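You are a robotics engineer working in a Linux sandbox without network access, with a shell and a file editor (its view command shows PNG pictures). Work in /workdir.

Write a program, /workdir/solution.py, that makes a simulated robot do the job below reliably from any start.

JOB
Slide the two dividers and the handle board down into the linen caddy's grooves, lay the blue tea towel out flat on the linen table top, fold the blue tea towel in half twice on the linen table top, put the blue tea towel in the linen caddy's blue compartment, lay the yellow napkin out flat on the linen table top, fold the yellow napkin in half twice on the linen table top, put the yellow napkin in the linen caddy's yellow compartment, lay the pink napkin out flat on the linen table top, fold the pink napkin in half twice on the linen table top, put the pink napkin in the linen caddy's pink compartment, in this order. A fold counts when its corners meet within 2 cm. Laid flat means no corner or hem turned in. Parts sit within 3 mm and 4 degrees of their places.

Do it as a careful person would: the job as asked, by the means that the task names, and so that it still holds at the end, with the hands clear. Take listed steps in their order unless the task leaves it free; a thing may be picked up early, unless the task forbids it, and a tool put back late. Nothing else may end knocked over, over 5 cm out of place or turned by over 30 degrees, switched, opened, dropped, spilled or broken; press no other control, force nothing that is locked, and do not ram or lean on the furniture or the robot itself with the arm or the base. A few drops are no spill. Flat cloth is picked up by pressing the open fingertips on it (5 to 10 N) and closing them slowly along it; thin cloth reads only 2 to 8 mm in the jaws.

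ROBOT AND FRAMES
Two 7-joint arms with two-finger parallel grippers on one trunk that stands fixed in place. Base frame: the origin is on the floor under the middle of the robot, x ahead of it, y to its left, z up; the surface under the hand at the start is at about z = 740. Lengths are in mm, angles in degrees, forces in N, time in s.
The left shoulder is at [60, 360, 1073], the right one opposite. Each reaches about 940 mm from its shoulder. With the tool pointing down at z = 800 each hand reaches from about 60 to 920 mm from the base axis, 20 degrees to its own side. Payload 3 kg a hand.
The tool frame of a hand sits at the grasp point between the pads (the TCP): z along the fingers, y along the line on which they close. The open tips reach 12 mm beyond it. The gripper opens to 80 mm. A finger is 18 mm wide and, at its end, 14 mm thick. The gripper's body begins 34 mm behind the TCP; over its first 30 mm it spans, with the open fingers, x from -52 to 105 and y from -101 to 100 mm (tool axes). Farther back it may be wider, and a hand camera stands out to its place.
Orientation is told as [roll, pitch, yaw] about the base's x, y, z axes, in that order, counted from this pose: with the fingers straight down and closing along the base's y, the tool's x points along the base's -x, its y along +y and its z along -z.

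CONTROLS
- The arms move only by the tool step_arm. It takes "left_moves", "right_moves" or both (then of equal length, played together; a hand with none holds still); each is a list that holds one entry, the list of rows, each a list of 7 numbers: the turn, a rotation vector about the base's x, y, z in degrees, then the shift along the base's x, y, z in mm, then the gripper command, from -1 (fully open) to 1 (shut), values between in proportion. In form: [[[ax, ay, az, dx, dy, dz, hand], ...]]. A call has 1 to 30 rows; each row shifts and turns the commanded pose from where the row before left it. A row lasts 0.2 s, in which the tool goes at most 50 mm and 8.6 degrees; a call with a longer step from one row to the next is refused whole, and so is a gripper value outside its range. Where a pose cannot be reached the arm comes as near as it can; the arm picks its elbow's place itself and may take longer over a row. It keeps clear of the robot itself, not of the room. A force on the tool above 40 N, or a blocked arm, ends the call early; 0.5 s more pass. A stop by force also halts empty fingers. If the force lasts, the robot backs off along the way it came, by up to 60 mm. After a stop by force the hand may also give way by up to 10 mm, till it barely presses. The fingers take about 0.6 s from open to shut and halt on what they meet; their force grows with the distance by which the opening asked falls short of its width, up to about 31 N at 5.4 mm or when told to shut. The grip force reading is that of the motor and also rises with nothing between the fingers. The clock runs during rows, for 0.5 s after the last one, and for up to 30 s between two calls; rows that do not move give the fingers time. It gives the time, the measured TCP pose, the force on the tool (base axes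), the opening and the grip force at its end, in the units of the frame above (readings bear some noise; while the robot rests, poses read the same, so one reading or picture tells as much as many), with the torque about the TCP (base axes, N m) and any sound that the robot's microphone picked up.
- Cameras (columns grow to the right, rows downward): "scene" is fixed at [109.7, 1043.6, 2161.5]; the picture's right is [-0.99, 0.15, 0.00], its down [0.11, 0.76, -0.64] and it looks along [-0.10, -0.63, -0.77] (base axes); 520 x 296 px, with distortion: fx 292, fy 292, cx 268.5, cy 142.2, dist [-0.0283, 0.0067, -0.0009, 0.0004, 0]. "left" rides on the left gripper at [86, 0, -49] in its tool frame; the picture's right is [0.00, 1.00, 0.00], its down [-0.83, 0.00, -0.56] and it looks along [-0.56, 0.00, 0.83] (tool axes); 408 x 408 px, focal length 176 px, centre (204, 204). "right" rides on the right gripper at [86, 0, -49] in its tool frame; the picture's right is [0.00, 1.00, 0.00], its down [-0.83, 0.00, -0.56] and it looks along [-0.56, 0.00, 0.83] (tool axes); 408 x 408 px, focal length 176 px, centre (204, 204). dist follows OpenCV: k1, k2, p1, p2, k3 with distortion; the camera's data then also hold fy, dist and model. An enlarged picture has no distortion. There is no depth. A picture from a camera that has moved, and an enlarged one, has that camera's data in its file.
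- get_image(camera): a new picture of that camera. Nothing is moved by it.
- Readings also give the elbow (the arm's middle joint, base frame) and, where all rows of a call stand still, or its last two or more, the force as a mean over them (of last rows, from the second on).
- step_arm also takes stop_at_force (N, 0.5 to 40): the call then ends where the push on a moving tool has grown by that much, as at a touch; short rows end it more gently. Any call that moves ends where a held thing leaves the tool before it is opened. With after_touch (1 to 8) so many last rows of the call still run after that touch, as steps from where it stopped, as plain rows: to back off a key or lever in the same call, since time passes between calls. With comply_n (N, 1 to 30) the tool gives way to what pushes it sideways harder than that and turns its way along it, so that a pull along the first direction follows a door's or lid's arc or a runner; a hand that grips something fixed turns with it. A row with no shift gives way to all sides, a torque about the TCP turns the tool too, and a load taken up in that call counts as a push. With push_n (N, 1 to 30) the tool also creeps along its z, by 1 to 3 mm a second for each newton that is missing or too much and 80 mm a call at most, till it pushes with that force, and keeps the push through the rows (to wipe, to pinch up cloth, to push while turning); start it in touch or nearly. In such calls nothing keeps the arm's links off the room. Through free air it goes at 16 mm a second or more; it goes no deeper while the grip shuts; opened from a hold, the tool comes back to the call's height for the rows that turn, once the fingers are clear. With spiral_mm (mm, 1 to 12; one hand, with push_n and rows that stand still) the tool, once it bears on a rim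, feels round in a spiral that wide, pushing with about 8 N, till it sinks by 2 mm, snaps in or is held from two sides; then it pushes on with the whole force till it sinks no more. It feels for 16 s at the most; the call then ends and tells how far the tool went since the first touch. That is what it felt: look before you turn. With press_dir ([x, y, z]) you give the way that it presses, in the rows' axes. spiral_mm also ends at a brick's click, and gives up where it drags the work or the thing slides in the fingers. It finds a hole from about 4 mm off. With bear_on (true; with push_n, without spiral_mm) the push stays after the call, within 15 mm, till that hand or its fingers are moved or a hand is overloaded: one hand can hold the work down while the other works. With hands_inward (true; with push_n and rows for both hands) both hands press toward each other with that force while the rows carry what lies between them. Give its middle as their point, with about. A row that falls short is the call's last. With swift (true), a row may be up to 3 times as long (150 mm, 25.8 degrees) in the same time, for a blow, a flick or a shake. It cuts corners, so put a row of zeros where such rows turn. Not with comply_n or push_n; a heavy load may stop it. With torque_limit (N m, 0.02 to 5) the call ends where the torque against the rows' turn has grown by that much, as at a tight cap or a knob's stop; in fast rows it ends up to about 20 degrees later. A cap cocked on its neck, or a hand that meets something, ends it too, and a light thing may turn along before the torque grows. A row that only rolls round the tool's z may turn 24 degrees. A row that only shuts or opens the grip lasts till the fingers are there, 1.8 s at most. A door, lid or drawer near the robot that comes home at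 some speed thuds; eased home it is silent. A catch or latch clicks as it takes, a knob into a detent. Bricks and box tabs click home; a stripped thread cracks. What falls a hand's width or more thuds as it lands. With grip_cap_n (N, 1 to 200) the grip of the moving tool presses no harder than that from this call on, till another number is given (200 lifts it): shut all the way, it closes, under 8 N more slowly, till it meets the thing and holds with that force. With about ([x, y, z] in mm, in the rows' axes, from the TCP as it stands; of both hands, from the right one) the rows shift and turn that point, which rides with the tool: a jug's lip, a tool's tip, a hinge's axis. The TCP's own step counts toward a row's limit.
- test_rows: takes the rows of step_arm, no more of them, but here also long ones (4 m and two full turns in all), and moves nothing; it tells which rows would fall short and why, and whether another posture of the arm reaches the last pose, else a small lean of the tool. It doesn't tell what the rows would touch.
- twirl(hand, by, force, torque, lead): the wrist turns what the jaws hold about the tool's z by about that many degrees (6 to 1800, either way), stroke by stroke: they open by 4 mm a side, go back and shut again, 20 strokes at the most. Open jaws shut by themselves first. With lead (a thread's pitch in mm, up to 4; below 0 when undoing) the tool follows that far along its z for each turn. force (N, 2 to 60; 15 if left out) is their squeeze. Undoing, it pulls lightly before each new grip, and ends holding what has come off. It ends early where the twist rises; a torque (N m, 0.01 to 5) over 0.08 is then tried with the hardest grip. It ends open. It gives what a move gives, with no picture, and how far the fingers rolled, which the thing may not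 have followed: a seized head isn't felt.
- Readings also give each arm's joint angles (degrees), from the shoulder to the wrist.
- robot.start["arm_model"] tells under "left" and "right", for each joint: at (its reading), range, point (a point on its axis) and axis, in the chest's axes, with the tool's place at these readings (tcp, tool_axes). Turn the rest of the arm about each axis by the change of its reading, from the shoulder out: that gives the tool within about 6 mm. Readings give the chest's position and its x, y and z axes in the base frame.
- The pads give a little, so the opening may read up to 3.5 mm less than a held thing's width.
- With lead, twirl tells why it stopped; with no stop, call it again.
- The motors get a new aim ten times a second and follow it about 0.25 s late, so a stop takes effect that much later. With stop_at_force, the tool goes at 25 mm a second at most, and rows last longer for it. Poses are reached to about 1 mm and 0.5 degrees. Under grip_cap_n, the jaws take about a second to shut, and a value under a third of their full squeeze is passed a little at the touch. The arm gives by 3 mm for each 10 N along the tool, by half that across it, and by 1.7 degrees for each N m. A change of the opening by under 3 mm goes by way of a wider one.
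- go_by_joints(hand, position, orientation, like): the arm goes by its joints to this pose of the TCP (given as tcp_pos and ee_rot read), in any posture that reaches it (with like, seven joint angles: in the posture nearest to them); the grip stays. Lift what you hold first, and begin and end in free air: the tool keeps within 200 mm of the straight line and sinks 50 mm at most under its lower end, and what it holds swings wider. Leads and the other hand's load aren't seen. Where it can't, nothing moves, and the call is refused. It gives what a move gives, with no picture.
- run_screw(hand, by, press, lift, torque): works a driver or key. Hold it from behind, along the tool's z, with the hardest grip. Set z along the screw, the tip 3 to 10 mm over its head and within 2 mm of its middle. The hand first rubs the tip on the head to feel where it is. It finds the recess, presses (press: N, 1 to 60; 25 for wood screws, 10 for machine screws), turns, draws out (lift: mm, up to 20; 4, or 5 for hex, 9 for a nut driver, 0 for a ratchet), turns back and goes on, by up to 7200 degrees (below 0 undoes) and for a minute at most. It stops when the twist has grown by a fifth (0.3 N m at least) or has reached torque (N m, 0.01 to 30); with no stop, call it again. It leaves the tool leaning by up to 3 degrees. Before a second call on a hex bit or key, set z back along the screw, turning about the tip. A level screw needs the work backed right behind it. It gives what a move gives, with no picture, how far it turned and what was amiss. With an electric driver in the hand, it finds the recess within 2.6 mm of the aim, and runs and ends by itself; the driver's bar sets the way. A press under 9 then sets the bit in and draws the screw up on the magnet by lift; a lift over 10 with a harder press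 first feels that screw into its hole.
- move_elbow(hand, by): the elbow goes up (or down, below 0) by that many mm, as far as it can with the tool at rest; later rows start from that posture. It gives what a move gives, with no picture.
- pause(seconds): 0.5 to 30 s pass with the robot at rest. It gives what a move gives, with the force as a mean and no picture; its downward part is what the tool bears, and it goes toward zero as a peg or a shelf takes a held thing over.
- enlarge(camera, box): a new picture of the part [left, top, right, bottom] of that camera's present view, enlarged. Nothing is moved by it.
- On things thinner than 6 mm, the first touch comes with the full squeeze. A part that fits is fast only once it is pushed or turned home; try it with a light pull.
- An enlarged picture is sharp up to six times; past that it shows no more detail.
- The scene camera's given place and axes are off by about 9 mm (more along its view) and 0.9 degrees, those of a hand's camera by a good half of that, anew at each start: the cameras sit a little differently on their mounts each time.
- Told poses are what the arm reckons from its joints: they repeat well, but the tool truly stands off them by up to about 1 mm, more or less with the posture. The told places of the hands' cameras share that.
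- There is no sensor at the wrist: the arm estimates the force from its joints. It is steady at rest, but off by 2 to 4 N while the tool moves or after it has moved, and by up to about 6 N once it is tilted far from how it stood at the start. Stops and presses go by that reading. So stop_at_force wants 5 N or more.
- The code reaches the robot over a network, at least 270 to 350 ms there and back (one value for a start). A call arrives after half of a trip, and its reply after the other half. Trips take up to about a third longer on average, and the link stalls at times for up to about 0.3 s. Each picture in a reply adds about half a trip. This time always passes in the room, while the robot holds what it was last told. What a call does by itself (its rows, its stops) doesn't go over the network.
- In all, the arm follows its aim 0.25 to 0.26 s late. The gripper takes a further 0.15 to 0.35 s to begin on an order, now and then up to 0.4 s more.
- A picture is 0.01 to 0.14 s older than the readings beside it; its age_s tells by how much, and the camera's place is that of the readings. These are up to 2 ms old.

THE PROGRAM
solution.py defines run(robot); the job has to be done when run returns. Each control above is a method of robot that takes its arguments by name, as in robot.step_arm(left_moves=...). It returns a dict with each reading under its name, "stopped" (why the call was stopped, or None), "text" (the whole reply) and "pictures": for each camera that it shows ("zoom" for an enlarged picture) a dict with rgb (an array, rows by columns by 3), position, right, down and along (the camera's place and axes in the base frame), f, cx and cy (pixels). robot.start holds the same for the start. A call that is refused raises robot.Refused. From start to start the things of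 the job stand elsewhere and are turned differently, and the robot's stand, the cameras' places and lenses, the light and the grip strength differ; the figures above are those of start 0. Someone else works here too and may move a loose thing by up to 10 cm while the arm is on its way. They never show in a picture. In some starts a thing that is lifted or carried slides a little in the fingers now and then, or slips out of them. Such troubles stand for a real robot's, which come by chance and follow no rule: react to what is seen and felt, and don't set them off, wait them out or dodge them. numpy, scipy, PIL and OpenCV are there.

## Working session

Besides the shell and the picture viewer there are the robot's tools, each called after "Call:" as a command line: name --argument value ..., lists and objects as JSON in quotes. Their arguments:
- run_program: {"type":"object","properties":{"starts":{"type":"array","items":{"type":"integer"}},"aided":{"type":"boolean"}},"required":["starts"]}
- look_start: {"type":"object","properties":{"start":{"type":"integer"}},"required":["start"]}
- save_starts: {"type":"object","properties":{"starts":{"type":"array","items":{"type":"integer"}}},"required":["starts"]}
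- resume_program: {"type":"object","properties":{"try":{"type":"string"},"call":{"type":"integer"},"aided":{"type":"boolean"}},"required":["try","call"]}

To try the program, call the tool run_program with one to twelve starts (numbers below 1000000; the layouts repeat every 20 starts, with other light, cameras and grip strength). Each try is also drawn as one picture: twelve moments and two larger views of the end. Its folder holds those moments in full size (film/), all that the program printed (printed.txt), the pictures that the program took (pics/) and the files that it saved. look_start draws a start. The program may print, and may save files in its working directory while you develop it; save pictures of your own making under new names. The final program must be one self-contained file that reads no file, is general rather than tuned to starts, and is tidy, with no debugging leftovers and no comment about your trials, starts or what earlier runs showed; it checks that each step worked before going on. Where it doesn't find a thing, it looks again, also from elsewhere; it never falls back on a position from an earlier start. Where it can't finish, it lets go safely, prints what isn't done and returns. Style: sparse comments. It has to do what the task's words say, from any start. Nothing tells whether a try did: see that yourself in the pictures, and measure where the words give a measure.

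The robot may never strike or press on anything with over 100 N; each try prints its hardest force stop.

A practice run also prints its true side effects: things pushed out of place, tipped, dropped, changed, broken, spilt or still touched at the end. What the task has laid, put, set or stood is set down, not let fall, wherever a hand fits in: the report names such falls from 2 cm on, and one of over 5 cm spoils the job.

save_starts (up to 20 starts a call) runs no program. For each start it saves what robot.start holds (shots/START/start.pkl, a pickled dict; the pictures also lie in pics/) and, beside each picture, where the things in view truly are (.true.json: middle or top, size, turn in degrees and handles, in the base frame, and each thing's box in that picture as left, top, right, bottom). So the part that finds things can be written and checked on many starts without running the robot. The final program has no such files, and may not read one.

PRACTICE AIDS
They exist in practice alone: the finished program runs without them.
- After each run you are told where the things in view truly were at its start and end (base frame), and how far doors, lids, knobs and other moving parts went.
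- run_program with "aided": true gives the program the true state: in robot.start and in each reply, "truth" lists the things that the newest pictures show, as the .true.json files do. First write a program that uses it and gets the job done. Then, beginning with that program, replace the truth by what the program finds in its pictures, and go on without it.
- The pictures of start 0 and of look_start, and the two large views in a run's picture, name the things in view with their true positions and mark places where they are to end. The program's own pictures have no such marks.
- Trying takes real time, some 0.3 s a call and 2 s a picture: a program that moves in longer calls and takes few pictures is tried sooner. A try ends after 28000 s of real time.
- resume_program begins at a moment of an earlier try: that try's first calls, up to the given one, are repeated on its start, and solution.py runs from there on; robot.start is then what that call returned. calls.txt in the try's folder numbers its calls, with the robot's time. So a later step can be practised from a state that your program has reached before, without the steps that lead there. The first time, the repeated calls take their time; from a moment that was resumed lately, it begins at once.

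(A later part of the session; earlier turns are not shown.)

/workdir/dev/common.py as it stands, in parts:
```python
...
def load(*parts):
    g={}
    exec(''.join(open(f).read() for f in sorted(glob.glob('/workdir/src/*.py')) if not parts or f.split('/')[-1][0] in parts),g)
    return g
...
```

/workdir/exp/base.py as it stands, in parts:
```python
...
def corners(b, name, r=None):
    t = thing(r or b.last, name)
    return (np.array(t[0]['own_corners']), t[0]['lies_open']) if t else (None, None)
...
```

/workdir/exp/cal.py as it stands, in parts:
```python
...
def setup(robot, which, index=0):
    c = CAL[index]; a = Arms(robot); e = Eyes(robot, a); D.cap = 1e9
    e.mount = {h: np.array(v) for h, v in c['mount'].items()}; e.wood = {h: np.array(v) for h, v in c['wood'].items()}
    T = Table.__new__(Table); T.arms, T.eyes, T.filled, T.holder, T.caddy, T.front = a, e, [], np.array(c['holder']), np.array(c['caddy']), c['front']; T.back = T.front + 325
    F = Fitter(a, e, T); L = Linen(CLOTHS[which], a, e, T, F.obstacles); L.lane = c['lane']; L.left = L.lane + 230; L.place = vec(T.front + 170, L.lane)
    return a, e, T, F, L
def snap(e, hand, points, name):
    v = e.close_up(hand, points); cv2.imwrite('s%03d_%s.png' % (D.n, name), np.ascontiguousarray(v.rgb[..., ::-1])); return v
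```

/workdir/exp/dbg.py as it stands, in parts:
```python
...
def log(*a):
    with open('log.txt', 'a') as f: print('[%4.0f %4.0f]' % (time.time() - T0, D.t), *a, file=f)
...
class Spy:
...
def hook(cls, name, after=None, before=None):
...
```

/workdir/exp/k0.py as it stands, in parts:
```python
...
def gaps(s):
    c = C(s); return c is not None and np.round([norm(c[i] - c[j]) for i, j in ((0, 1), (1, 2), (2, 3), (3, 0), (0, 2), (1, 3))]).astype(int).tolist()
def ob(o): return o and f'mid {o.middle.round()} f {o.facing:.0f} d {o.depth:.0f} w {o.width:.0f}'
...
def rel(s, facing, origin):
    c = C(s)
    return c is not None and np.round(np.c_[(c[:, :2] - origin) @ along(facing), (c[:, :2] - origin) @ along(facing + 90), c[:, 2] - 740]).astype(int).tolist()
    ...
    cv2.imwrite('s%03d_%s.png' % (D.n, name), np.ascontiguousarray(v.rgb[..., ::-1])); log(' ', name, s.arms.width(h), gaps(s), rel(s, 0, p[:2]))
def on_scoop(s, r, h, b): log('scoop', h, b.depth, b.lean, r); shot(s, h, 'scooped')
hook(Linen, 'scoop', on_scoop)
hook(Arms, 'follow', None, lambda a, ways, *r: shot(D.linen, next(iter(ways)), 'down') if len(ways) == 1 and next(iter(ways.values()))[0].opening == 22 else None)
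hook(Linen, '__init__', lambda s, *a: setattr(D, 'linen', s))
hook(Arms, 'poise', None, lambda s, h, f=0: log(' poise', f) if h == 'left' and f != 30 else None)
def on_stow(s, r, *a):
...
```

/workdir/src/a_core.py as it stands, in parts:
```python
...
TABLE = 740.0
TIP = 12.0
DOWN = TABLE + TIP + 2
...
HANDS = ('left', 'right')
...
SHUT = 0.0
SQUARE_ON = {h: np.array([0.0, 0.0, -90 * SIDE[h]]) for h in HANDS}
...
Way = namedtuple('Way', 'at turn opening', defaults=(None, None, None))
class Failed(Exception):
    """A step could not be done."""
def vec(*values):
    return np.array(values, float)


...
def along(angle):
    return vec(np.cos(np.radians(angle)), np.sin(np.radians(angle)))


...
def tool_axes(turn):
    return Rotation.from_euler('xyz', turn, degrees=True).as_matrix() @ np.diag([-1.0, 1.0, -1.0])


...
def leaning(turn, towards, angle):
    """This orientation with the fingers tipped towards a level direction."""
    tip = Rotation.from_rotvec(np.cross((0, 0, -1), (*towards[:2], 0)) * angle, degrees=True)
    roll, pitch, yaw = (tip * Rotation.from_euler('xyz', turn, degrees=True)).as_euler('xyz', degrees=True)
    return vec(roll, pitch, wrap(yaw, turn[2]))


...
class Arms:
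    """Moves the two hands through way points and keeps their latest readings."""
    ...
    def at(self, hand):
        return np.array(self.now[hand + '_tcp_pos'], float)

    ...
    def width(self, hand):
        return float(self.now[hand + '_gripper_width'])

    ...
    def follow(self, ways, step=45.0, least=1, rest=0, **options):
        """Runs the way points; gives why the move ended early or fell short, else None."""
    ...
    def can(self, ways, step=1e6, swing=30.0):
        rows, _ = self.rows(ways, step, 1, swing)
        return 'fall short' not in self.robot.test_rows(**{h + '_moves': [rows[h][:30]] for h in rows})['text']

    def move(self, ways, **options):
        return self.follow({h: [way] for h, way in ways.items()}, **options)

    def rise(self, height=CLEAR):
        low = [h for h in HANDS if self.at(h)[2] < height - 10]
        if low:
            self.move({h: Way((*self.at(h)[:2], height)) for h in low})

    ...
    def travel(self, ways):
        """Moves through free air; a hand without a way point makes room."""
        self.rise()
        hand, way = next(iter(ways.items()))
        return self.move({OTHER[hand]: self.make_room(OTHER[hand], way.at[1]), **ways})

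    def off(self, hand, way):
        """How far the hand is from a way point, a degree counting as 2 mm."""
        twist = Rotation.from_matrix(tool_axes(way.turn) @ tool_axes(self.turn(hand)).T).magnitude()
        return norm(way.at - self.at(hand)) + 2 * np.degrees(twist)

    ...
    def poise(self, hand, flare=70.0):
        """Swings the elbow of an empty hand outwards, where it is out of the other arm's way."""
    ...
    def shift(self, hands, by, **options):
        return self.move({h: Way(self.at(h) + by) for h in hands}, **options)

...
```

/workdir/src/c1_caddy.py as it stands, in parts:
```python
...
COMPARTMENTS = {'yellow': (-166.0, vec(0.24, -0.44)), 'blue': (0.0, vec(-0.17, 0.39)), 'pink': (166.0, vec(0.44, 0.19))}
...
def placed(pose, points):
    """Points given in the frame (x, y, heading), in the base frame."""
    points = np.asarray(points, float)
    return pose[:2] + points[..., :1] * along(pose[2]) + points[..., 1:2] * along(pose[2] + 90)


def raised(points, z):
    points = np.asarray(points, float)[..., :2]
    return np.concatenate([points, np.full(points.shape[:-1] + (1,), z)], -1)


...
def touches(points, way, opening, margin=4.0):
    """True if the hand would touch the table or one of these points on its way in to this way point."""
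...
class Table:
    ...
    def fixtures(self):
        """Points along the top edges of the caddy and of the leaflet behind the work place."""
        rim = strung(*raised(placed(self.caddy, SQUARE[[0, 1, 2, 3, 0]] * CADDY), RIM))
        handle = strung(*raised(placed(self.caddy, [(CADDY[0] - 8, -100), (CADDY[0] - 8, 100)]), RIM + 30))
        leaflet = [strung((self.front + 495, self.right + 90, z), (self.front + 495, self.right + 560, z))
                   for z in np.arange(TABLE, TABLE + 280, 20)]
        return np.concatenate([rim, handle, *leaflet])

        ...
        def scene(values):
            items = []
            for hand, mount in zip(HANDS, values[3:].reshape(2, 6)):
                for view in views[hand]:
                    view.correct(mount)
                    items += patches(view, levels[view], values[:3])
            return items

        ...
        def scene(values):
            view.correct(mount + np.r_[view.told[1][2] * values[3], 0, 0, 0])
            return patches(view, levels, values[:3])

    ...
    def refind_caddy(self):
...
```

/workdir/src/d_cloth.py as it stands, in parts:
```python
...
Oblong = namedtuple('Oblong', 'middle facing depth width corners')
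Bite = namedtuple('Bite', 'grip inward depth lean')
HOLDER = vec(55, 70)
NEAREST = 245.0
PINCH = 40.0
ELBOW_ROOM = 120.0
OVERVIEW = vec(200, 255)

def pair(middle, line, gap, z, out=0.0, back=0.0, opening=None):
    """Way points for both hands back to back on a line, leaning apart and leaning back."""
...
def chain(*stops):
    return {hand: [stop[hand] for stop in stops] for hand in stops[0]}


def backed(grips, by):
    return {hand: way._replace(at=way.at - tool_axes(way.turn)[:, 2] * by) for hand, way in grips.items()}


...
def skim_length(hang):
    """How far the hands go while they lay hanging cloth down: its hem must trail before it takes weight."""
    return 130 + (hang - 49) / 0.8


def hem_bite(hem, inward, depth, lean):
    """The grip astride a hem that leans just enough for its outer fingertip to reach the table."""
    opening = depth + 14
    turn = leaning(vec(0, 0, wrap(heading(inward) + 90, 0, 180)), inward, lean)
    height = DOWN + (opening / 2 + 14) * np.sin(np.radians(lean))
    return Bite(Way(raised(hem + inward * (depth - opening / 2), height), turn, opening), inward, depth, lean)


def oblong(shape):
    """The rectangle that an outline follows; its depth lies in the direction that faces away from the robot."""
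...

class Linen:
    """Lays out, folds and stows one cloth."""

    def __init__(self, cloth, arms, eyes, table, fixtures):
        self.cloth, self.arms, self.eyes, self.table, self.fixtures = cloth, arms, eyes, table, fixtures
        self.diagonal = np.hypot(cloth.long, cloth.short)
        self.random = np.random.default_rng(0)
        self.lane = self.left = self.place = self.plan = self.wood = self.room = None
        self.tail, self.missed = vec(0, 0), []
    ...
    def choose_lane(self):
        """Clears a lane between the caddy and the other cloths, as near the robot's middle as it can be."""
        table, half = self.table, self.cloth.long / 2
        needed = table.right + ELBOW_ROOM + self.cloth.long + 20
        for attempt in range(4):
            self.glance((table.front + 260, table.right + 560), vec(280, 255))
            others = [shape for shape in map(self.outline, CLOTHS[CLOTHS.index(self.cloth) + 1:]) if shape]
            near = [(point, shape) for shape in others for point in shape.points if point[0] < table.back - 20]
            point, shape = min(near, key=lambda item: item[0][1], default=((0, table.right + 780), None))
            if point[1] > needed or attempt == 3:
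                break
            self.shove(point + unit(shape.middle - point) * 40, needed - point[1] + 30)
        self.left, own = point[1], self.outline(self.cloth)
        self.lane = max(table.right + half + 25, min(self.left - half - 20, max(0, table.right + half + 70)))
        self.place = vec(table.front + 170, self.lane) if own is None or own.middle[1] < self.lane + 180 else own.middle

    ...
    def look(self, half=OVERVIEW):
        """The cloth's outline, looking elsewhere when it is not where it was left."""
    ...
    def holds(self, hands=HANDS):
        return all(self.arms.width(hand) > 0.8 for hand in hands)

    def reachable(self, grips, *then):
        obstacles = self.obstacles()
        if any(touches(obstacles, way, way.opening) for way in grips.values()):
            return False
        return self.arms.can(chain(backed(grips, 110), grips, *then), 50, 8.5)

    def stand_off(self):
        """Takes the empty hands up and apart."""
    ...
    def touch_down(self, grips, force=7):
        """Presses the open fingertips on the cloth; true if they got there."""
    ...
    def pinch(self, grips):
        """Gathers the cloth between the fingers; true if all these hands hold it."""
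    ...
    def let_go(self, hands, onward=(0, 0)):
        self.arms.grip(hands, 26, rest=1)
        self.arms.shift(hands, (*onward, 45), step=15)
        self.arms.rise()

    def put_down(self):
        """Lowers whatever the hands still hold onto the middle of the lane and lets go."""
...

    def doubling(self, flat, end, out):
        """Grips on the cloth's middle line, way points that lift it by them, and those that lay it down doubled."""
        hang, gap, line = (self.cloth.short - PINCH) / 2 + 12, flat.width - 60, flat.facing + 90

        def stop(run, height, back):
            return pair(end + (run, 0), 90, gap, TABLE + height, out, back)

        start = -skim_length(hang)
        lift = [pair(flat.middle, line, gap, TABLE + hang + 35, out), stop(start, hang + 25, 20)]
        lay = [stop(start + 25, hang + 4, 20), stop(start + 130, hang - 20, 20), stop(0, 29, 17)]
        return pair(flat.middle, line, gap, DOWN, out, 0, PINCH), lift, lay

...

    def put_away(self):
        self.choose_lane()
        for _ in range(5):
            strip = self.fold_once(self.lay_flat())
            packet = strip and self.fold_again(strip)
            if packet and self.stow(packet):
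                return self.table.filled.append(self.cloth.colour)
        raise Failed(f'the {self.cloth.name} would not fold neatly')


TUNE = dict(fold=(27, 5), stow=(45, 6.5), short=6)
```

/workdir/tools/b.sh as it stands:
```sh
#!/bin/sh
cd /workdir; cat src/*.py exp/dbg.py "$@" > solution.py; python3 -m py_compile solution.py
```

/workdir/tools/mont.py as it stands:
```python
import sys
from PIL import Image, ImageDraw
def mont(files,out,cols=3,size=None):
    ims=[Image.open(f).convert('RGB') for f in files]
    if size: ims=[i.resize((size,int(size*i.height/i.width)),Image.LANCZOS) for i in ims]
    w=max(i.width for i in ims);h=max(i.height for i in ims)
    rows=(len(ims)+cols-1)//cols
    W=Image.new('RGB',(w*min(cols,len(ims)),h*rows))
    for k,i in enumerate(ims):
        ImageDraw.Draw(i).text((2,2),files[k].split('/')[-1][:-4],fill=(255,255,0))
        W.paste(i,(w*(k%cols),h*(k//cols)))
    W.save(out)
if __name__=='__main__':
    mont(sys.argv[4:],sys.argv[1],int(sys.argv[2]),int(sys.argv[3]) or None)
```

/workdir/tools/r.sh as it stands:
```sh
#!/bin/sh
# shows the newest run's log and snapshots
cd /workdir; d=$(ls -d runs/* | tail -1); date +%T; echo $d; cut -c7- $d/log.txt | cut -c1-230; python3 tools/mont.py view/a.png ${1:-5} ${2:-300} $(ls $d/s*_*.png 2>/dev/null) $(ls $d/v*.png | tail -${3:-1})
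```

View /workdir/start0/pics/000_scene.png

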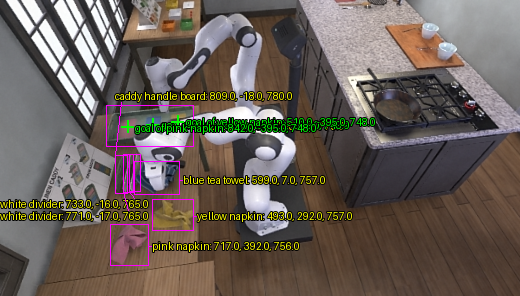

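```bash
cd /workdir; cat src/c1_caddy.py; grep -n "def touches" -A16 src/c2_boards.py; grep -n "def obstacles" -A16 src/c2_boards.py; python3 - <<'E'
import json,glob
f=sorted(glob.glob('shots/*/pics/*scene.true.json'))[:1] or glob.glob('start0/pics/*.true.json')[:1]
d=json.load(open(f[0])); 
for t in (d if isinstance(d,list) else d.get('things',[])):
    if 'table' in t['name'] or 'towel' in t['name']: print(t)
E
grep -h "LANE" runs/040*/log.txt runs/039*/log.txt | cut -c12-; grep -h layout runs/040*/log.txt runs/039*/log.txt | cut -c12- | tr '\n' ' '
```

```text
FLOOR = TABLE + 8
RIM = TABLE + 48
CADDY = vec(262, 125)
PATCH = vec(50, 85)
MOUNT_DOUBT = vec(4, 4, 8, 0.6, 0.6, 0.6)
# Each compartment's place along the caddy, and its patch's tint against the caddy's green.
COMPARTMENTS = {'yellow': (-166.0, vec(0.24, -0.44)), 'blue': (0.0, vec(-0.17, 0.39)), 'pink': (166.0, vec(0.44, 0.19))}
# The gripper's body, back, camera and wrist: their span in the tool's x, half width and end in z.
HAND_PARTS = ((-24, 24, 101, -34), (-52, 0, 18, -34), (0, 105, 18, -40), (-70, 105, 101, -100))
SQUARE = np.array([(-1, -1), (1, -1), (1, 1), (-1, 1)], float)


def placed(pose, points):
    """Points given in the frame (x, y, heading), in the base frame."""
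    points = np.asarray(points, float)
    return pose[:2] + points[..., :1] * along(pose[2]) + points[..., 1:2] * along(pose[2] + 90)


def raised(points, z):
    points = np.asarray(points, float)[..., :2]
    return np.concatenate([points, np.full(points.shape[:-1] + (1,), z)], -1)


def strung(*points):
    """Points every few mm along the line through these."""
    return np.concatenate([np.linspace(a, b, int(norm(np.subtract(a, b)) / 4) + 2) for a, b in zip(points, points[1:])])


def touches(points, way, opening, margin=4.0):
    """True if the hand would touch the table or one of these points on its way in to this way point."""
    axes = tool_axes(way.turn)
    x, y, z = ((points - way.at) @ axes).T
    hit = (np.abs(x) < 9 + margin) & (np.abs(y) < opening / 2 + 18 + margin - 0.3 * z) & (z < TIP + margin / 2)
    for first, last, half, depth in HAND_PARTS:
        hit |= (x > first - margin) & (x < last + margin) & (np.abs(y) < half + margin) & (z < margin + depth)
        hit |= min((way.at + axes @ (a, b, depth))[2] for a in (first, last) for b in (-half, half)) < TABLE + margin
    return bool(hit.any())


def spot_caddy(view):
    """The caddy's rough pose from its three patches, or None."""
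    plan = Plan(view, (100, -800), (1200, 400), FLOOR, 4)
    tint = np.where(plan.seen[..., None], cv2.blur(chroma(plan.rgb), (7, 7)), np.nan)
    best, pose = 0.45, None
    for angle in range(-30, 31, 4):
        def seen_at(*point):
            return np.roll(tint, -np.rint(placed(vec(0, 0, angle), point) / 4).astype(int), (0, 1))

        shares = []
        for place, contrast in COMPARTMENTS.values():
            for x, y in SQUARE:
                step = seen_at(place + 24 * x, 55 * y) - seen_at(place + 70 * x, 55 * y)
                shares.append(np.clip(1 - np.linalg.norm(step - contrast, axis=-1) / norm(contrast), 0, 1))
        score = cv2.blur(np.nan_to_num(shares).mean(0), (3, 13))
        if score.max() > best:
            best, pose = score.max(), vec(*plan.xy[np.unravel_index(score.argmax(), score.shape)], angle)
    return pose


def patch_levels(view, covered=()):
    tint = chroma(view.rgb, 0.7)
    return {colour: tint @ contrast / (contrast @ contrast)
            for colour, (_, contrast) in COMPARTMENTS.items() if colour not in covered}


def patches(view, levels, pose):
    """The scene of the coloured patches in one view."""
    return [(view, raised(placed(pose, SQUARE * PATCH + (COMPARTMENTS[colour][0], 0)), FLOOR), level)
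            for colour, level in levels.items()]


class Table:
    """Where the caddy stands and which part of the table top is free to work on."""

    def __init__(self, arms, eyes):
        self.arms, self.eyes = arms, eyes
        self.filled, self.holder = [], None
        self.caddy = self.find_caddy()
        views = self.calibrate()
        self.front = self.front_edge(views['right'][::2])
        self.back = self.front + 325
        for hand in HANDS:
            plan = Plan(views[hand][0], (self.front + 10, self.right + 15), (self.back, self.right + 300), TABLE, 2)
            eyes.wood[hand] = commonest(chroma(plan.rgb)[plan.seen])

    @property
    def right(self):
        return placed(self.caddy, SQUARE * CADDY)[:, 1].max()

    def fixtures(self):
        """Points along the top edges of the caddy and of the leaflet behind the work place."""
        rim = strung(*raised(placed(self.caddy, SQUARE[[0, 1, 2, 3, 0]] * CADDY), RIM))
        handle = strung(*raised(placed(self.caddy, [(CADDY[0] - 8, -100), (CADDY[0] - 8, 100)]), RIM + 30))
        leaflet = [strung((self.front + 495, self.right + 90, z), (self.front + 495, self.right + 560, z))
                   for z in np.arange(TABLE, TABLE + 280, 20)]
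        return np.concatenate([rim, handle, *leaflet])

    def find_caddy(self):
        pose = spot_caddy(View(self.arms.robot.start['pictures']['right']))
        for camera in ((420, -380, 1180), (600, -300, 1180), (350, -150, 1180)):
            if pose is None:
                self.eyes.go('right', camera, vec(0, 15, 0))
                pose = spot_caddy(self.eyes.whole('right'))
        if pose is None:
            raise Failed('the caddy is not to be seen')
        return pose

    def calibrate(self):
        """Measures the caddy's pose and both cameras' mounts from several sides; gives the views."""
        x, y, _ = self.caddy
        stations = {'right': [((x - 200, y + 50, 1050), (0, 18, 0)), ((x - 80, y - 70, 990), (0, 14, 90)),
                              ((x, y - 20, 1040), (0, 10, 160))],
                    'left': [((x - 240, max(y + 210, -170), 1080), (0, 0, -55)),
                             ((x - 80, max(y + 250, -110), 1100), (0, 0, -115))]}
        views = {hand: [] for hand in HANDS}
        for hand, poses in stations.items():
            for camera, turn in poses:
                self.eyes.go(hand, camera, vec(*turn))
                views[hand].append(self.eyes.whole(hand))
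        levels = {view: patch_levels(view) for hand in HANDS for view in views[hand]}

        def scene(values):
            items = []
            for hand, mount in zip(HANDS, values[3:].reshape(2, 6)):
                for view in views[hand]:
                    view.correct(mount)
                    items += patches(view, levels[view], values[:3])
            return items

        found, agreeing = fit_outlines(np.r_[self.caddy, np.zeros(12)], np.r_[30, 30, 10, MOUNT_DOUBT, MOUNT_DOUBT],
                                       scene, (24, 12, 5, 3))
        if agreeing < 400:
            raise Failed('the caddy could not be measured')
        self.caddy = found[:3]
        self.eyes.mount = dict(zip(HANDS, found[3:].reshape(2, 6)))
        return views

    def front_edge(self, views):
        """The table's near edge: where it cuts off the dark stand of the robot in every view."""
        end = placed(self.caddy, SQUARE * CADDY)[:, 0].min()
        steps = []
        for view in views:
            plan = Plan(view, (end - 150, self.caddy[1] - 100), (end - 4, self.caddy[1] + 280), TABLE)
            light = plan.rgb[..., 0] / (plan.rgb[-10:, :, 0].mean() + 1)
            both = plan.seen[6:] & plan.seen[:-6]
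            steps.append(((light[6:] - light[:-6]) * both).mean(1))
        return plan.low[0] + 3 + int(np.argmax(np.min(steps, 0)))

    def measure_caddy(self, hand):
        """Updates the caddy's pose from where the hand stands; true if the patches were seen."""
        view = self.eyes.whole(hand)
        levels, mount = patch_levels(view, self.filled), self.eyes.mount[hand]

        def scene(values):
            view.correct(mount + np.r_[view.told[1][2] * values[3], 0, 0, 0])
            return patches(view, levels, values[:3])

        found, agreeing = fit_outlines(np.r_[self.caddy, 0], (20, 20, 5, 1), scene, (16, 6, 2.5))
        if agreeing > 55:
            self.caddy = found[:3]
        return agreeing > 55

    def refind_caddy(self):
        for aside in ((-110, -60), (0, -20), (-180, 30)):
            self.eyes.go('right', raised(self.caddy[:2] + aside, 1100), vec(0, 15, 90))
            if self.measure_caddy('right'):
                return
            pose = spot_caddy(self.eyes.whole('right'))
            if pose is not None:
                self.caddy = pose
        raise Failed('the caddy is not to be seen')
198:    def obstacles(self):
199-        seated = [board_edges(board, upright(self.groove(board), FLOOR)) for board in self.seated]
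200-        return np.concatenate([self.table.fixtures(), *seated, *self.waiting])
201-
202-    def groove(self, board):
203-        return vec(*placed(self.table.caddy, (board.groove, 0)), self.table.caddy[2] + 90)
204-
205-    def bench(self):
206-        return vec(self.table.front + 175, self.table.right + 120, 0)
207-
208-    def holds(self, hand, least=2, most=12):
209-        return least < self.arms.width(hand) < most
210-
211-    def reaches(self, hand, stops):
212-        """Clears the other hand away if this one can go through these way points."""
213-        other = OTHER[hand]
214-        aside = self.arms.make_room(other, SIDE[other] * max(SIDE[other] * stop.at[1] for stop in stops))
{'name': 'blue tea towel', 'centre': [599.0, 7.0, 757.0], 'corners': [[482.0, -31.0, 741.0], [700.0, -99.0, 755.0], [720.0, 41.0, 766.0], [545.0, 99.0, 742.0]], 'top_z': 803.0, 'own_corners': [[565.0, 61.0, 741.0], [482.0, -31.0, 741.0], [678.0, -35.0, 741.0], [622.0, 133.0, 741.0]], 'lies_open': 0.4, 'box': [134, 161, 179, 194]}
{'name': 'linen table top', 'top': [724.0, -11.0, 740.0], 'size': [1088.0, 690.0], 'yaw': -90.0}
 LANE blue -28 right -270 front 376
 LANE blue 49 right -217 front 274
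 LANE blue 0 right -320 front 324
 LANE blue -83 right -366 front 323
 LANE blue 100 right -166 front 376
 LANE blue 146 right -120 front 222
 LANE blue 0 right -270 front 424
 LANE blue 121 right -118 front 325
 LANE blue -24 right -263 front 372
 LANE blue 43 right -217 front 273
 LANE blue 0 right -315 front 326
 LANE blue -76 right -363 front 324
 LANE blue 94 right -166 front 376
 LANE blue 141 right -119 front 225
 LANE blue 0 right -262 front 425
 LANE blue 128 right -115 front 323
 layout 0  layout 1  layout 2  layout 4  layout 5  layout 9  layout 10  layout 13  layout 0  layout 1  layout 2  layout 4  layout 5  layout 9  layout 10  layout 13 
```

```bash
cd /workdir; python3 - <<'E'
s = open('src/d_cloth.py').read()
head = s[:s.index("    def doubling(")]
head = head.replace("Bite = namedtuple('Bite', 'grip inward depth lean')\n", "").replace("ELBOW_ROOM = 120.0\n", "OVERHANG = 25.0\n")
i, j = head.index("def hem_bite("), head.index("class Linen")
head = head[:i] + '''def fingertips(spots, x, z, lean, opening=None):
    """Way points with the fingers tipped forwards and the end of the rear pad at this x and height."""
    ways = {}
    for hand, y in spots.items():
        turn = leaning(SQUARE_ON[hand], vec(1, 0), lean)
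        _, closing, fingers = tool_axes(turn).T
        ways[hand] = Way(vec(x, y, TABLE + z) - TIP * fingers + closing * np.sign(closing[0]) * (opening or 0) / 2, turn, opening)
    return ways


''' + head[j:]
head = head.replace("table.right + ELBOW_ROOM + self.cloth.long + 20", "table.right + self.cloth.long + 50")
tail = '''    def doubling(self, flat, line, end, out):
        """Grips on the cloth's middle line, way points that lift it by them, and those that lay it down doubled."""
        hang, gap = (self.cloth.long - PINCH) / 2 + 12, flat.depth - 60
        start = -skim_length(hang)

        def stop(run, height, back):
            return pair(end + (0, run - start / 2 - 12), line, gap, TABLE + height, out, back if line else -back)

        lift = [pair(flat.middle, line + flat.facing, gap, TABLE + hang + 35, out), stop(start, hang + 25, 20)]
        lay = [stop(start + 25, hang + 4, 20), stop(start + 130, hang - 20, 20), stop(0, 29, 17)]
        return pair(flat.middle, line + flat.facing, gap, DOWN, out, 0, PINCH), lift, lay

    def line_up(self, flat):
        """Brings the arms into postures in which they can make the first fold; gives its way points, or None."""
        arms = self.arms
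        for line, flare in ((0, 70), (180, 70), (0, 130), (180, 130), (0, 10)):
            arms.rise()
            arms.follow(chain(pair(flat.middle, 90, 400, TABLE + 280, 5, 0, PINCH),
                              pair(flat.middle, 50 + line * 4 / 9, 330, TABLE + 240, 10)))
            for hand in HANDS:
                arms.poise(hand, flare)
            for margin in (25, 50):
                for out in (8, 14, 2):
                    end = vec(self.table.front + margin + self.cloth.short / 2, self.lane)
                    grips, lift, lay = self.doubling(flat, line, end, out)
                    if self.reachable(grips, *lift, *lay):
                        return grips, lift, lay
        return None

    def measure(self, middle, depth, width):
        """The rectangle that the folded cloth covers, or None if it is not of this size."""
        self.place = middle
        found = oblong(self.look(vec(depth / 2 + 45, width / 2 + 45)))
        return found if abs(found.depth - depth) < 16 and abs(found.width - width) < 16 else None

    def fold_once(self, flat):
        """Lifts the flat cloth by its middle line and lays it down doubled, fold to the left; gives its rectangle, or None."""
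        arms, cloth = self.arms, self.cloth
        ways = self.line_up(flat)
        if ways is None or not self.pinch(ways[0]):
            return None
        _, lift, lay = ways
        arms.follow(chain(*lift), step=25, rest=2)
        if not self.holds() or any(arms.off(hand, lift[-1][hand]) > 15 for hand in HANDS):
            return self.put_down()
        arms.follow(chain(*lay), step=15)
        fold = (arms.at('left') + arms.at('right'))[:2] / 2
        self.let_go(HANDS, (0, 25))
        self.stand_off()
        self.tail = vec(0, -1)
        return self.measure(fold + (0, 15 - cloth.long / 4), cloth.short, cloth.long / 2)

    def edge_station(self, width):
        """Where along the table's front edge, and at which lean, the hands can take a hem of this width."""
        arms, table = self.arms, self.table
        offsets = {'left': width / 2 - 30, 'right': 30 - width / 2} if width > 160 else {'right': 0.0}
        y = np.clip(20, table.right + 140, self.left - 140)
        spots = {hand: y + offset for hand, offset in offsets.items()}
        arms.travel(fingertips(spots, table.front + 110, 130, 10, 40))
        for flare in (30, 120):
            for hand in spots:
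                arms.poise(hand, flare)
            for lean in (38, 31, 25, 20, 16, 12):
                if arms.can(chain(*self.clasping(spots, lean)), 50, 8.5):
                    return spots, lean
        raise Failed("the table's front edge is out of reach")

    def clasping(self, spots, lean):
        """Way points in which the rear fingers come up from under an overhanging hem and raise it."""
        edge, tilt = self.table.front + TUNE['edge'], np.radians(lean)
        opening = min(78, 28 / np.sin(tilt))
        deep = opening * np.sin(tilt) - 9
        track = ((-OVERHANG - 6, 40), (-OVERHANG - 6, -deep), (-max(4, OVERHANG - 0.7 * deep * np.tan(tilt)), -deep), (-11, -3), (-3, 3))
        return [fingertips(spots, edge + x, z, lean, opening) for x, z in track]

    def slide(self, hem, inward, length, y):
        """Presses on the folded cloth and slides it till this hem overhangs the table's front edge."""
        arms, inset = self.arms, np.clip(length / 2, 62, 85)
        for hand in ('right', 'left'):
            grip = {hand: Way(raised(hem + along(inward) * inset, DOWN), SQUARE_ON[hand] + (0, 0, inward), 40)}
            goal = vec(self.table.front + TUNE['edge'] - OVERHANG + inset, y)
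            arms.travel(backed(grip, 110))
            if self.reachable(grip, {hand: Way(raised(goal, DOWN), SQUARE_ON[hand])}) and self.touch_down(grip, 6):
                arms.move({hand: Way(raised(goal, arms.at(hand)[2]), SQUARE_ON[hand])}, step=12, least=int(abs(inward) / 5) + 1)
                arms.rise()
                return True
        return False

    def clasp(self, hem, inward, length, width):
        """Takes all the layers of a hem between the fingers; gives the hands' places along the edge, or None."""
        arms = self.arms
        spots, lean = self.edge_station(width)
        if not self.slide(hem, inward, length, np.mean(list(spots.values()))):
            return None
        self.place = vec(self.table.front + length / 2, np.mean(list(spots.values())))
        spots, lean = self.edge_station(width)
        ways = self.clasping(spots, lean)
        arms.move(ways[0])
        arms.follow(chain(*ways[1:]), step=8, least=2)
        edge, opening = self.table.front + TUNE['edge'], ways[0]['right'].opening
        arms.follow(chain(*[fingertips(spots, edge - 3, 3, lean, w) for w in np.linspace(opening, 9, int(opening / 7))[1:]]), least=2)
        arms.grip(spots, SHUT, rest=2)
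        if self.holds(spots):
            return spots
        arms.grip(spots, 40, rest=1)
        self.stand_off()
        return None

    def fold_again(self, half):
        """Turns the near end of the doubled cloth over onto its far end; gives the packet, or None."""
        arms, reach = self.arms, half.depth / 2 - OVERHANG
        spots = self.clasp(half.corners[[0, 3]].mean(0), half.facing, half.depth, half.width)
        if not spots:
            return None
        edge, end = self.table.front + TUNE['edge'], 2 * reach + TUNE['long']
        track = ((6, 16, 18), (0.45 * reach, 0.5 * reach, 8), (reach - 10, reach - 12, 0), (reach + 20, reach - 18, -8),
                 (end - 40, 36, -16), (end, 12, -18))
        arms.follow(chain(*[fingertips(spots, edge + x, z, lean) for x, z, lean in track]), step=12)
        arms.grip(spots, 26, rest=1)
        arms.shift(spots, (40, 0, TUNE['wipe']), step=8)
        arms.rise()
        self.tail = vec(1, 0)
        return self.measure(vec(edge + reach + half.depth / 4, self.place[1]), half.depth / 2, half.width)

    def stowing(self, length, tilt):
        """Way points that draw the hanging packet over the caddy's wall and lay it in its compartment."""
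        caddy, hang = self.table.caddy, length - OVERHANG + TIP
        track = ((160, hang + 70, 0, 0), (140, hang + 35, 0, 0), (70, 0.8 * hang + 25, 10, 0.5), (10, 0.55 * hang + 20, 15, 1),
                 (25 - length / 2, 40, 15, 1))
        return [Way(raised(placed(caddy, (COMPARTMENTS[self.cloth.colour][0], y)), TABLE + z),
                    leaning(leaning(vec(0, 0, caddy[2]), along(caddy[2] + 90), lean), along(caddy[2]), tilt * (part if tilt < 0 else 1)))
                for y, z, lean, part in track]

    def stow(self, packet):
        """Carries the packet into its compartment by the side where its hems meet; true if it was let go there."""
        arms, table, hang = self.arms, self.table, packet.width - OVERHANG
        table.refind_caddy()
        routes = (self.stowing(packet.width, tilt) for tilt in (0, -8, 8, 14, -14, 20))
        route = next((r for r in routes if not touches(self.fixtures(), r[-1], 26) and arms.can({'right': r})), None)
        if route is None:
            raise Failed(f'the {self.cloth.colour} compartment is out of reach')
        spots = self.clasp(packet.corners[:2].mean(0), packet.facing + 90, packet.width, packet.depth)
        if not spots:
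            return False
        track = ((6, 16, 18), (0.35 * hang, 0.5 * hang, 5), (0.7 * hang, hang, 0), (0.7 * hang, hang + 70, 0))
        arms.follow(chain(*[fingertips(spots, table.front + x, z, lean) for x, z, lean in track]), step=20)
        if self.holds(spots):
            arms.move({'right': route[0]}, step=25, rest=2)
        if not self.holds(spots):
            self.let_go(spots)
            return False
        arms.follow({'right': route[1:]}, step=15)
        self.let_go(spots, -along(table.caddy[2] + 90) * 15)
        return True

''' + s[s.index("    def put_away("):s.index("TUNE = ")] + "TUNE = dict(edge=3, long=0, wipe=4)\n"
open('src/d_cloth.py', 'w').write(head + tail)
k = open('exp/k0.py').read()
i, j = k.index("def on_scoop"), k.index("hook(Linen, '__init__'")
k = k[:i] + "hook(Linen, 'edge_station', lambda s, r, w: log(' station', r[1], np.round(list(r[0].values()))))\nhook(Linen, 'clasp', lambda s, r, *a: log(' clasp', bool(r), [s.arms.width(h) for h in HANDS]))\nhook(Linen, 'line_up', lambda s, r, f: log(' line_up', r and [(w.at.round(), w.turn.round()) for w in r[2][-1].values()]))\n" + k[j:]
k = k.replace("if h == 'left' and f != 30", "if h == 'left' and f not in (30, 70)")
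open('exp/k0.py', 'w').write(k)
E
sed -n '/def put_away/,$p' src/d_cloth.py; grep -n "FLAT" runs/040_start164/log.txt | cut -c1-200; awk 'NR>115 && NR<140' runs/040_start164/calls.txt | cut -c1-70
```

```text
    def put_away(self):
        self.choose_lane()
        for _ in range(5):
            strip = self.fold_once(self.lay_flat())
            packet = strip and self.fold_again(strip)
            if packet and self.stow(packet):
                return self.table.filled.append(self.cloth.colour)
        raise Failed(f'the {self.cloth.name} would not fold neatly')


TUNE = dict(edge=3, long=0, wipe=4)
67:[ 698  346] FLAT mid [474. -80.] f 2 d 258 w 395 [258. 396. 259. 393.] [-4. -2. -4. -3.] true [388, 256, 394, 256, 469, 467] [[-129, -194, 1], [-126, 194, 1], [130, 196, 1], [127, -198, 1]]
116 282.3 s step_arm
117 284.2 s step_arm
118 286.2 s step_arm
119 288.4 s step_arm
120 290.1 s step_arm
121 292.5 s step_arm
122 294.0 s step_arm
123 296.9 s step_arm
124 297.2 s enlarge
125 299.1 s go_by_joints
126 299.5 s test_rows
127 303.1 s step_arm
128 305.1 s step_arm
129 307.1 s step_arm
130 308.8 s step_arm
131 313.6 s step_arm
132 316.0 s step_arm
133 319.2 s step_arm
134 320.9 s step_arm
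135 325.7 s step_arm
136 328.4 s step_arm
137 330.3 s step_arm
138 332.1 s step_arm
139 334.1 s step_arm
```

```bash
cd /workdir; awk 'NR>139 && NR<148' runs/040_start164/calls.txt | cut -c1-70
cat > exp/n3.py <<'E'
def jaws(L, name, h='right'):
    p = L.arms.at(h); snap(L.eyes, h, [p + (x, y, z) for x in (-55, 65) for y in (-60, 60) for z in (25, -30)], name)
    log(' ', name, [L.arms.width(k) for k in HANDS], gaps(L), rel(L, 0, vec(L.table.front, p[1])))
def watch(L):
    follow, grip = Arms.follow, Arms.grip
    def f(a, ways, step=45.0, least=1, rest=0, **o):
        if step == 8 and least == 2:
            follow(a, {h: w[:2] for h, w in ways.items()}, step, least); jaws(L, 'under'); r = follow(a, {h: w[2:] for h, w in ways.items()}, step, least); jaws(L, 'raised'); return r
        r = follow(a, ways, step, least, rest, **o); n = len(next(iter(ways.values())))
        if step == 12 and n == 6: jaws(L, 'over')
        if step == 8 and n == 1: jaws(L, 'wiped')
        if rest == 2 and n == 1 and next(iter(ways.values()))[0].opening == SHUT and a.at('right')[0] < L.table.front + 15: jaws(L, 'shut')
        return r
    Arms.follow = f
def run(robot):
    robot = Spy(robot); a, e, T, F, L = setup(robot, WHICH, IDX); watch(L)
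    try:
        flat = oblong(L.look()); log('flat', ob(flat), gaps(L))
        half = L.fold_once(flat); packet = half and L.fold_again(half)
        if packet: L.stow(packet)
    except Failed as f: log('FAILED', f)
    except Exception:
        import traceback; log(traceback.format_exc()[-700:])
WHICH, IDX = 0, 0
E
tools/b.sh exp/k0.py exp/cal.py exp/n3.py
```

```text
140 337.0 s step_arm
141 338.7 s step_arm
142 341.1 s step_arm
143 342.7 s step_arm
144 346.3 s step_arm
145 346.7 s enlarge
146 349.7 s step_arm
147 353.4 s go_by_joints
```

Call:
resume_program --try "040_start164" --call 145 --aided true

```text
start 164: the program ran to its end; ended at 347 s after 0 calls; force stops 1, the hardest at 40 N; side effects: ln end on the floor; ln divider0 on the floor; ln divider1 on the floor; picture: runs/057_start164/film.png
truly, at the start (base frame, mm): caddy handle board middle [771.0, -183.0, 780.0], turned -86.0 degrees; white divider middle [695.0, -188.0, 765.0], turned -86.0 degrees; white divider middle [733.0, -186.0, 765.0], turned -86.0 degrees; blue tea towel middle [550.0, -93.0, 756.0], its own corners [[515.0, -39.0, 741.0], [432.0, -131.0, 741.0], [628.0, -135.0, 741.0], [572.0, 33.0, 741.0]], 41% lying open; linen table top top [674.0, -111.0, 740.0], turned -90.0 degrees; linen caddy's blue compartment top [626.0, -495.0, 748.0], turned -90.0 degrees; yellow napkin middle [477.0, 221.0, 757.0], its own corners [[418.0, 308.0, 741.0], [379.0, 180.0, 741.0], [504.0, 148.0, 741.0], [598.0, 246.0, 741.0]], 31% lying open; linen caddy's yellow compartment top [460.0, -495.0, 748.0], turned -90.0 degrees; pink napkin middle [741.0, 259.0, 757.0], its own corners [[762.0, 385.0, 769.0], [744.0, 314.0, 741.0], [786.0, 149.0, 741.0], [654.0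, 245.0, 741.0]], 32% lying open; linen caddy's pink compartment top [792.0, -495.0, 748.0], turned -90.0 degrees; linen caddy middle [626.0, -495.0, 779.0], turned -90.0 degrees; slotted holder middle [733.0, -186.0, 748.0], turned -86.0 degrees
truly, at the end (base frame, mm): caddy handle board middle [355.0, -803.0, 15.0], turned -90.0 degrees; white divider middle [362.0, -795.0, 3.0], turned -89.0 degrees; white divider middle [360.0, -795.0, 9.0], turned -88.0 degrees; blue tea towel middle [474.0, -81.0, 741.0], its own corners [[352.0, -279.0, 741.0], [340.0, 109.0, 741.0], [596.0, 121.0, 741.0], [608.0, -273.0, 741.0]], 100% lying open; linen table top top [674.0, -111.0, 740.0], turned -90.0 degrees; linen caddy's blue compartment top [626.0, -495.0, 748.0], turned -90.0 degrees; yellow napkin middle [477.0, 221.0, 757.0], its own corners [[418.0, 308.0, 741.0], [379.0, 180.0, 741.0], [504.0, 148.0, 741.0], [598.0, 246.0, 741.0]], 31% lying open; linen caddy's yellow compartment top [460.0, -495.0, 748.0], turned -90.0 degrees; pink napkin middle [741.0, 259.0, 757.0], its own corners [[762.0, 385.0, 769.0], [744.0, 314.0, 741.0], [786.0, 149.0, 741.0], [654.0, 245.0, 741.0]], 32% lying open; linen caddy's pink compartment top [792.0, -495.0, 748.0], turned -90.0 degrees
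```

```bash
cd /workdir; tools/r.sh 5 300 4
```

```text
07:16:57
runs/057_start164
   0] Traceback (most recent call last):
 "solution.py", line 1829, in run
at = oblong(L.look()); log('flat', ob(flat), gaps(L))
     ^^^^^^
ror: name 'oblong' is not defined. Did you mean: 'Oblong'?
ls: cannot access 'runs/057_start164/v*.png': No such file or directory
Traceback (most recent call last):
  File "/workdir/tools/mont.py", line 14, in <module>
    mont(sys.argv[4:],sys.argv[1],int(sys.argv[2]),int(sys.argv[3]) or None)
    ~~~~^^^^^^^^^^^^^^^^^^^^^^^^^^^^^^^^^^^^^^^^^^^^^^^^^^^^^^^^^^^^^^^^^^^^
  File "/workdir/tools/mont.py", line 6, in mont
    w=max(i.width for i in ims);h=max(i.height for i in ims)
ValueError: max() iterable argument is empty
```

View /workdir/view/a.png

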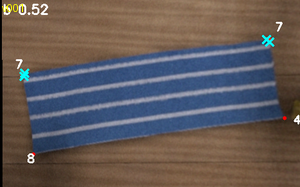

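```bash
cd /workdir; python3 - <<'E'
o = open('exp/old_d_cloth_ctx8.py').read(); s = open('src/d_cloth.py').read()
seg = o[o.index("def hem_bite("):o.index("class Linen")]
seg = seg[seg.index("\n\n\ndef ") + 3:]
s = s.replace("class Linen", seg + "class Linen", 1); open('src/d_cloth.py', 'w').write(s)
E
grep -n "^def " src/d_cloth.py; tools/b.sh exp/k0.py exp/cal.py exp/n3.py; python3 -m pyflakes solution.py 2>&1 | head
```

```text
16:def pair(middle, line, gap, z, out=0.0, back=0.0, opening=None):
26:def chain(*stops):
30:def backed(grips, by):
34:def clearance(grips):
41:def skim_length(hang):
46:def fingertips(spots, x, z, lean, opening=None):
56:def oblong(shape):
python3.13: No module named pyflakes
```

Call:
resume_program --try "040_start164" --call 145 --aided true

```text
start 164: the program ran to its end; ended at 516 s after 81 calls; force stops 0; side effects: ln end on the floor; ln divider0 on the floor; ln divider1 on the floor; picture: runs/058_start164/film.png
truly, at the start (base frame, mm): caddy handle board middle [771.0, -183.0, 780.0], turned -86.0 degrees; white divider middle [695.0, -188.0, 765.0], turned -86.0 degrees; white divider middle [733.0, -186.0, 765.0], turned -86.0 degrees; blue tea towel middle [550.0, -93.0, 756.0], its own corners [[515.0, -39.0, 741.0], [432.0, -131.0, 741.0], [628.0, -135.0, 741.0], [572.0, 33.0, 741.0]], 41% lying open; linen table top top [674.0, -111.0, 740.0], turned -90.0 degrees; linen caddy's blue compartment top [626.0, -495.0, 748.0], turned -90.0 degrees; yellow napkin middle [477.0, 221.0, 757.0], its own corners [[418.0, 308.0, 741.0], [379.0, 180.0, 741.0], [504.0, 148.0, 741.0], [598.0, 246.0, 741.0]], 31% lying open; linen caddy's yellow compartment top [460.0, -495.0, 748.0], turned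 -90.0 degrees; pink napkin middle [741.0, 259.0, 757.0], its own corners [[762.0, 385.0, 769.0], [744.0, 314.0, 741.0], [786.0, 149.0, 741.0], [654.0, 245.0, 741.0]], 32% lying open; linen caddy's pink compartment top [792.0, -495.0, 748.0], turned -90.0 degrees; linen caddy middle [626.0, -495.0, 779.0], turned -90.0 degrees; slotted holder middle [733.0, -186.0, 748.0], turned -86.0 degrees
truly, at the end (base frame, mm): blue tea towel middle [629.0, -507.0, 752.0], its own corners [[565.0, -602.0, 749.0], [577.0, -604.0, 749.0], [562.0, -587.0, 753.0], [563.0, -598.0, 750.0]], 27% lying open; linen table top top [674.0, -111.0, 740.0], turned -90.0 degrees; linen caddy's blue compartment top [626.0, -495.0, 748.0], turned -90.0 degrees; yellow napkin middle [477.0, 221.0, 757.0], its own corners [[418.0, 308.0, 741.0], [379.0, 180.0, 741.0], [504.0, 148.0, 741.0], [598.0, 246.0, 741.0]], 31% lying open; linen caddy's yellow compartment top [460.0, -495.0, 748.0], turned -90.0 degrees; pink napkin middle [741.0, 259.0, 757.0], its own corners [[762.0, 385.0, 769.0], [744.0, 314.0, 741.0], [786.0, 149.0, 741.0], [654.0, 245.0, 741.0]], 32% lying open; linen caddy's pink compartment top [792.0, -495.0, 748.0], turned -90.0 degrees; linen caddy middle [626.0, -495.0, 779.0], turned -90.0 degrees; slotted holder middle [733.0, -185.0, 748.0], turned -86.0 degrees
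```

```bash
cd /workdir; tools/r.sh 5 300 4
```

```text
07:22:23
runs/058_start164
 349] look 1 blue area 1.00 open 1.0
 349] flat mid [474. -80.] f 2 d 258 w 394 [388, 256, 394, 256, 469, 467]
 356]  line_up [(array([576.,  57., 769.]), array([  17.,   -8., -182.])), (array([378.,  57., 769.]), array([-17.,  -8.,   2.]))]
 375]  pinch True [('l', 2.3, -177, 754), ('r', 2.3, 2, 756)] [(6, 754.3), (15, 754.7)]
 396] look 2 blue area 0.52 open 0.54
 396] FOLD True mid [477. -26.] f 1 d 262 w 203 [-4. -7. -1. -2.] true [4, 256, 9, 254, 260, 250] [[-129, -97, 1], [-125, -95, 1], [131, -96, 1], [125, -101, 3]]
 403]  station 38 [ 78. -64.]
 419]  station 38 [ 78. -64.]
 425]   under [44.9, 45.6] [5, 256, 9, 253, 260, 249] [[-18, -26, -5], [-14, -23, -4], [242, -25, 1], [235, -31, 3]]
 427]   raised [44.9, 45.6] [3, 250, 9, 243, 250, 243] [[-8, -25, 15], [-8, -23, 13], [242, -25, 1], [235, -31, 3]]
 433]   shut [3.1, 3.1] [11, 247, 9, 242, 248, 241] [[-5, -24, 31], [-5, -22, 20], [241, -18, 1], [235, -24, 3]]
 433]  clasp True [3.1, 3.1]
 440]   over [3.1, 2.7] [12, 34, 6, 27, 31, 29] [[228, -23, 28], [217, -22, 23], [243, -22, 1], [239, -26, 4]]
 444]   wiped [26.1, 25.7] [10, 31, 6, 33, 36, 28] [[274, -18, 33], [269, -19, 24], [290, -17, 1], [288, -22, 3]]
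 451] look 9 blue area 0.26 open 0.27
 451] FOLD True mid [533.  -1.] f 10 d 132 w 201 [-4. -4. -2. -3.] true [14, 17, 5, 5, 8, 15] [[63, -98, 8], [49, -95, 6], [65, -95, 1], [63, -99, 3]]
 460]  station 38 [7.]
 479]  station 38 [7.]
 485]   under [80.0, 44.9] [15, 20, 7, 5, 11, 16] [[-19, -62, 0], [-16, -48, 3], [-13, -64, -9], [-19, -62, -5]]
 487]   raised [80.0, 44.9] [14, 18, 7, 4, 10, 15] [[-18, -60, 11], [-14, -47, 11], [-16, -63, 2], [-20, -60, 7]]
 492]   shut [80.0, 5.5] [15, 26, 10, 9, 16, 20] [[-15, -61, 22], [-10, -48, 28], [-17, -61, 6], [-20, -60, 15]]
 492]  clasp True [80.0, 5.5]
 515] STOW True [12, 23, 11, 5, 16, 15] [[-60, -109, 9], [-48, -111, 9], [-63, -94, 13], [-62, -105, 10]] caddy [ 625.5 -493.1    0.4]
```

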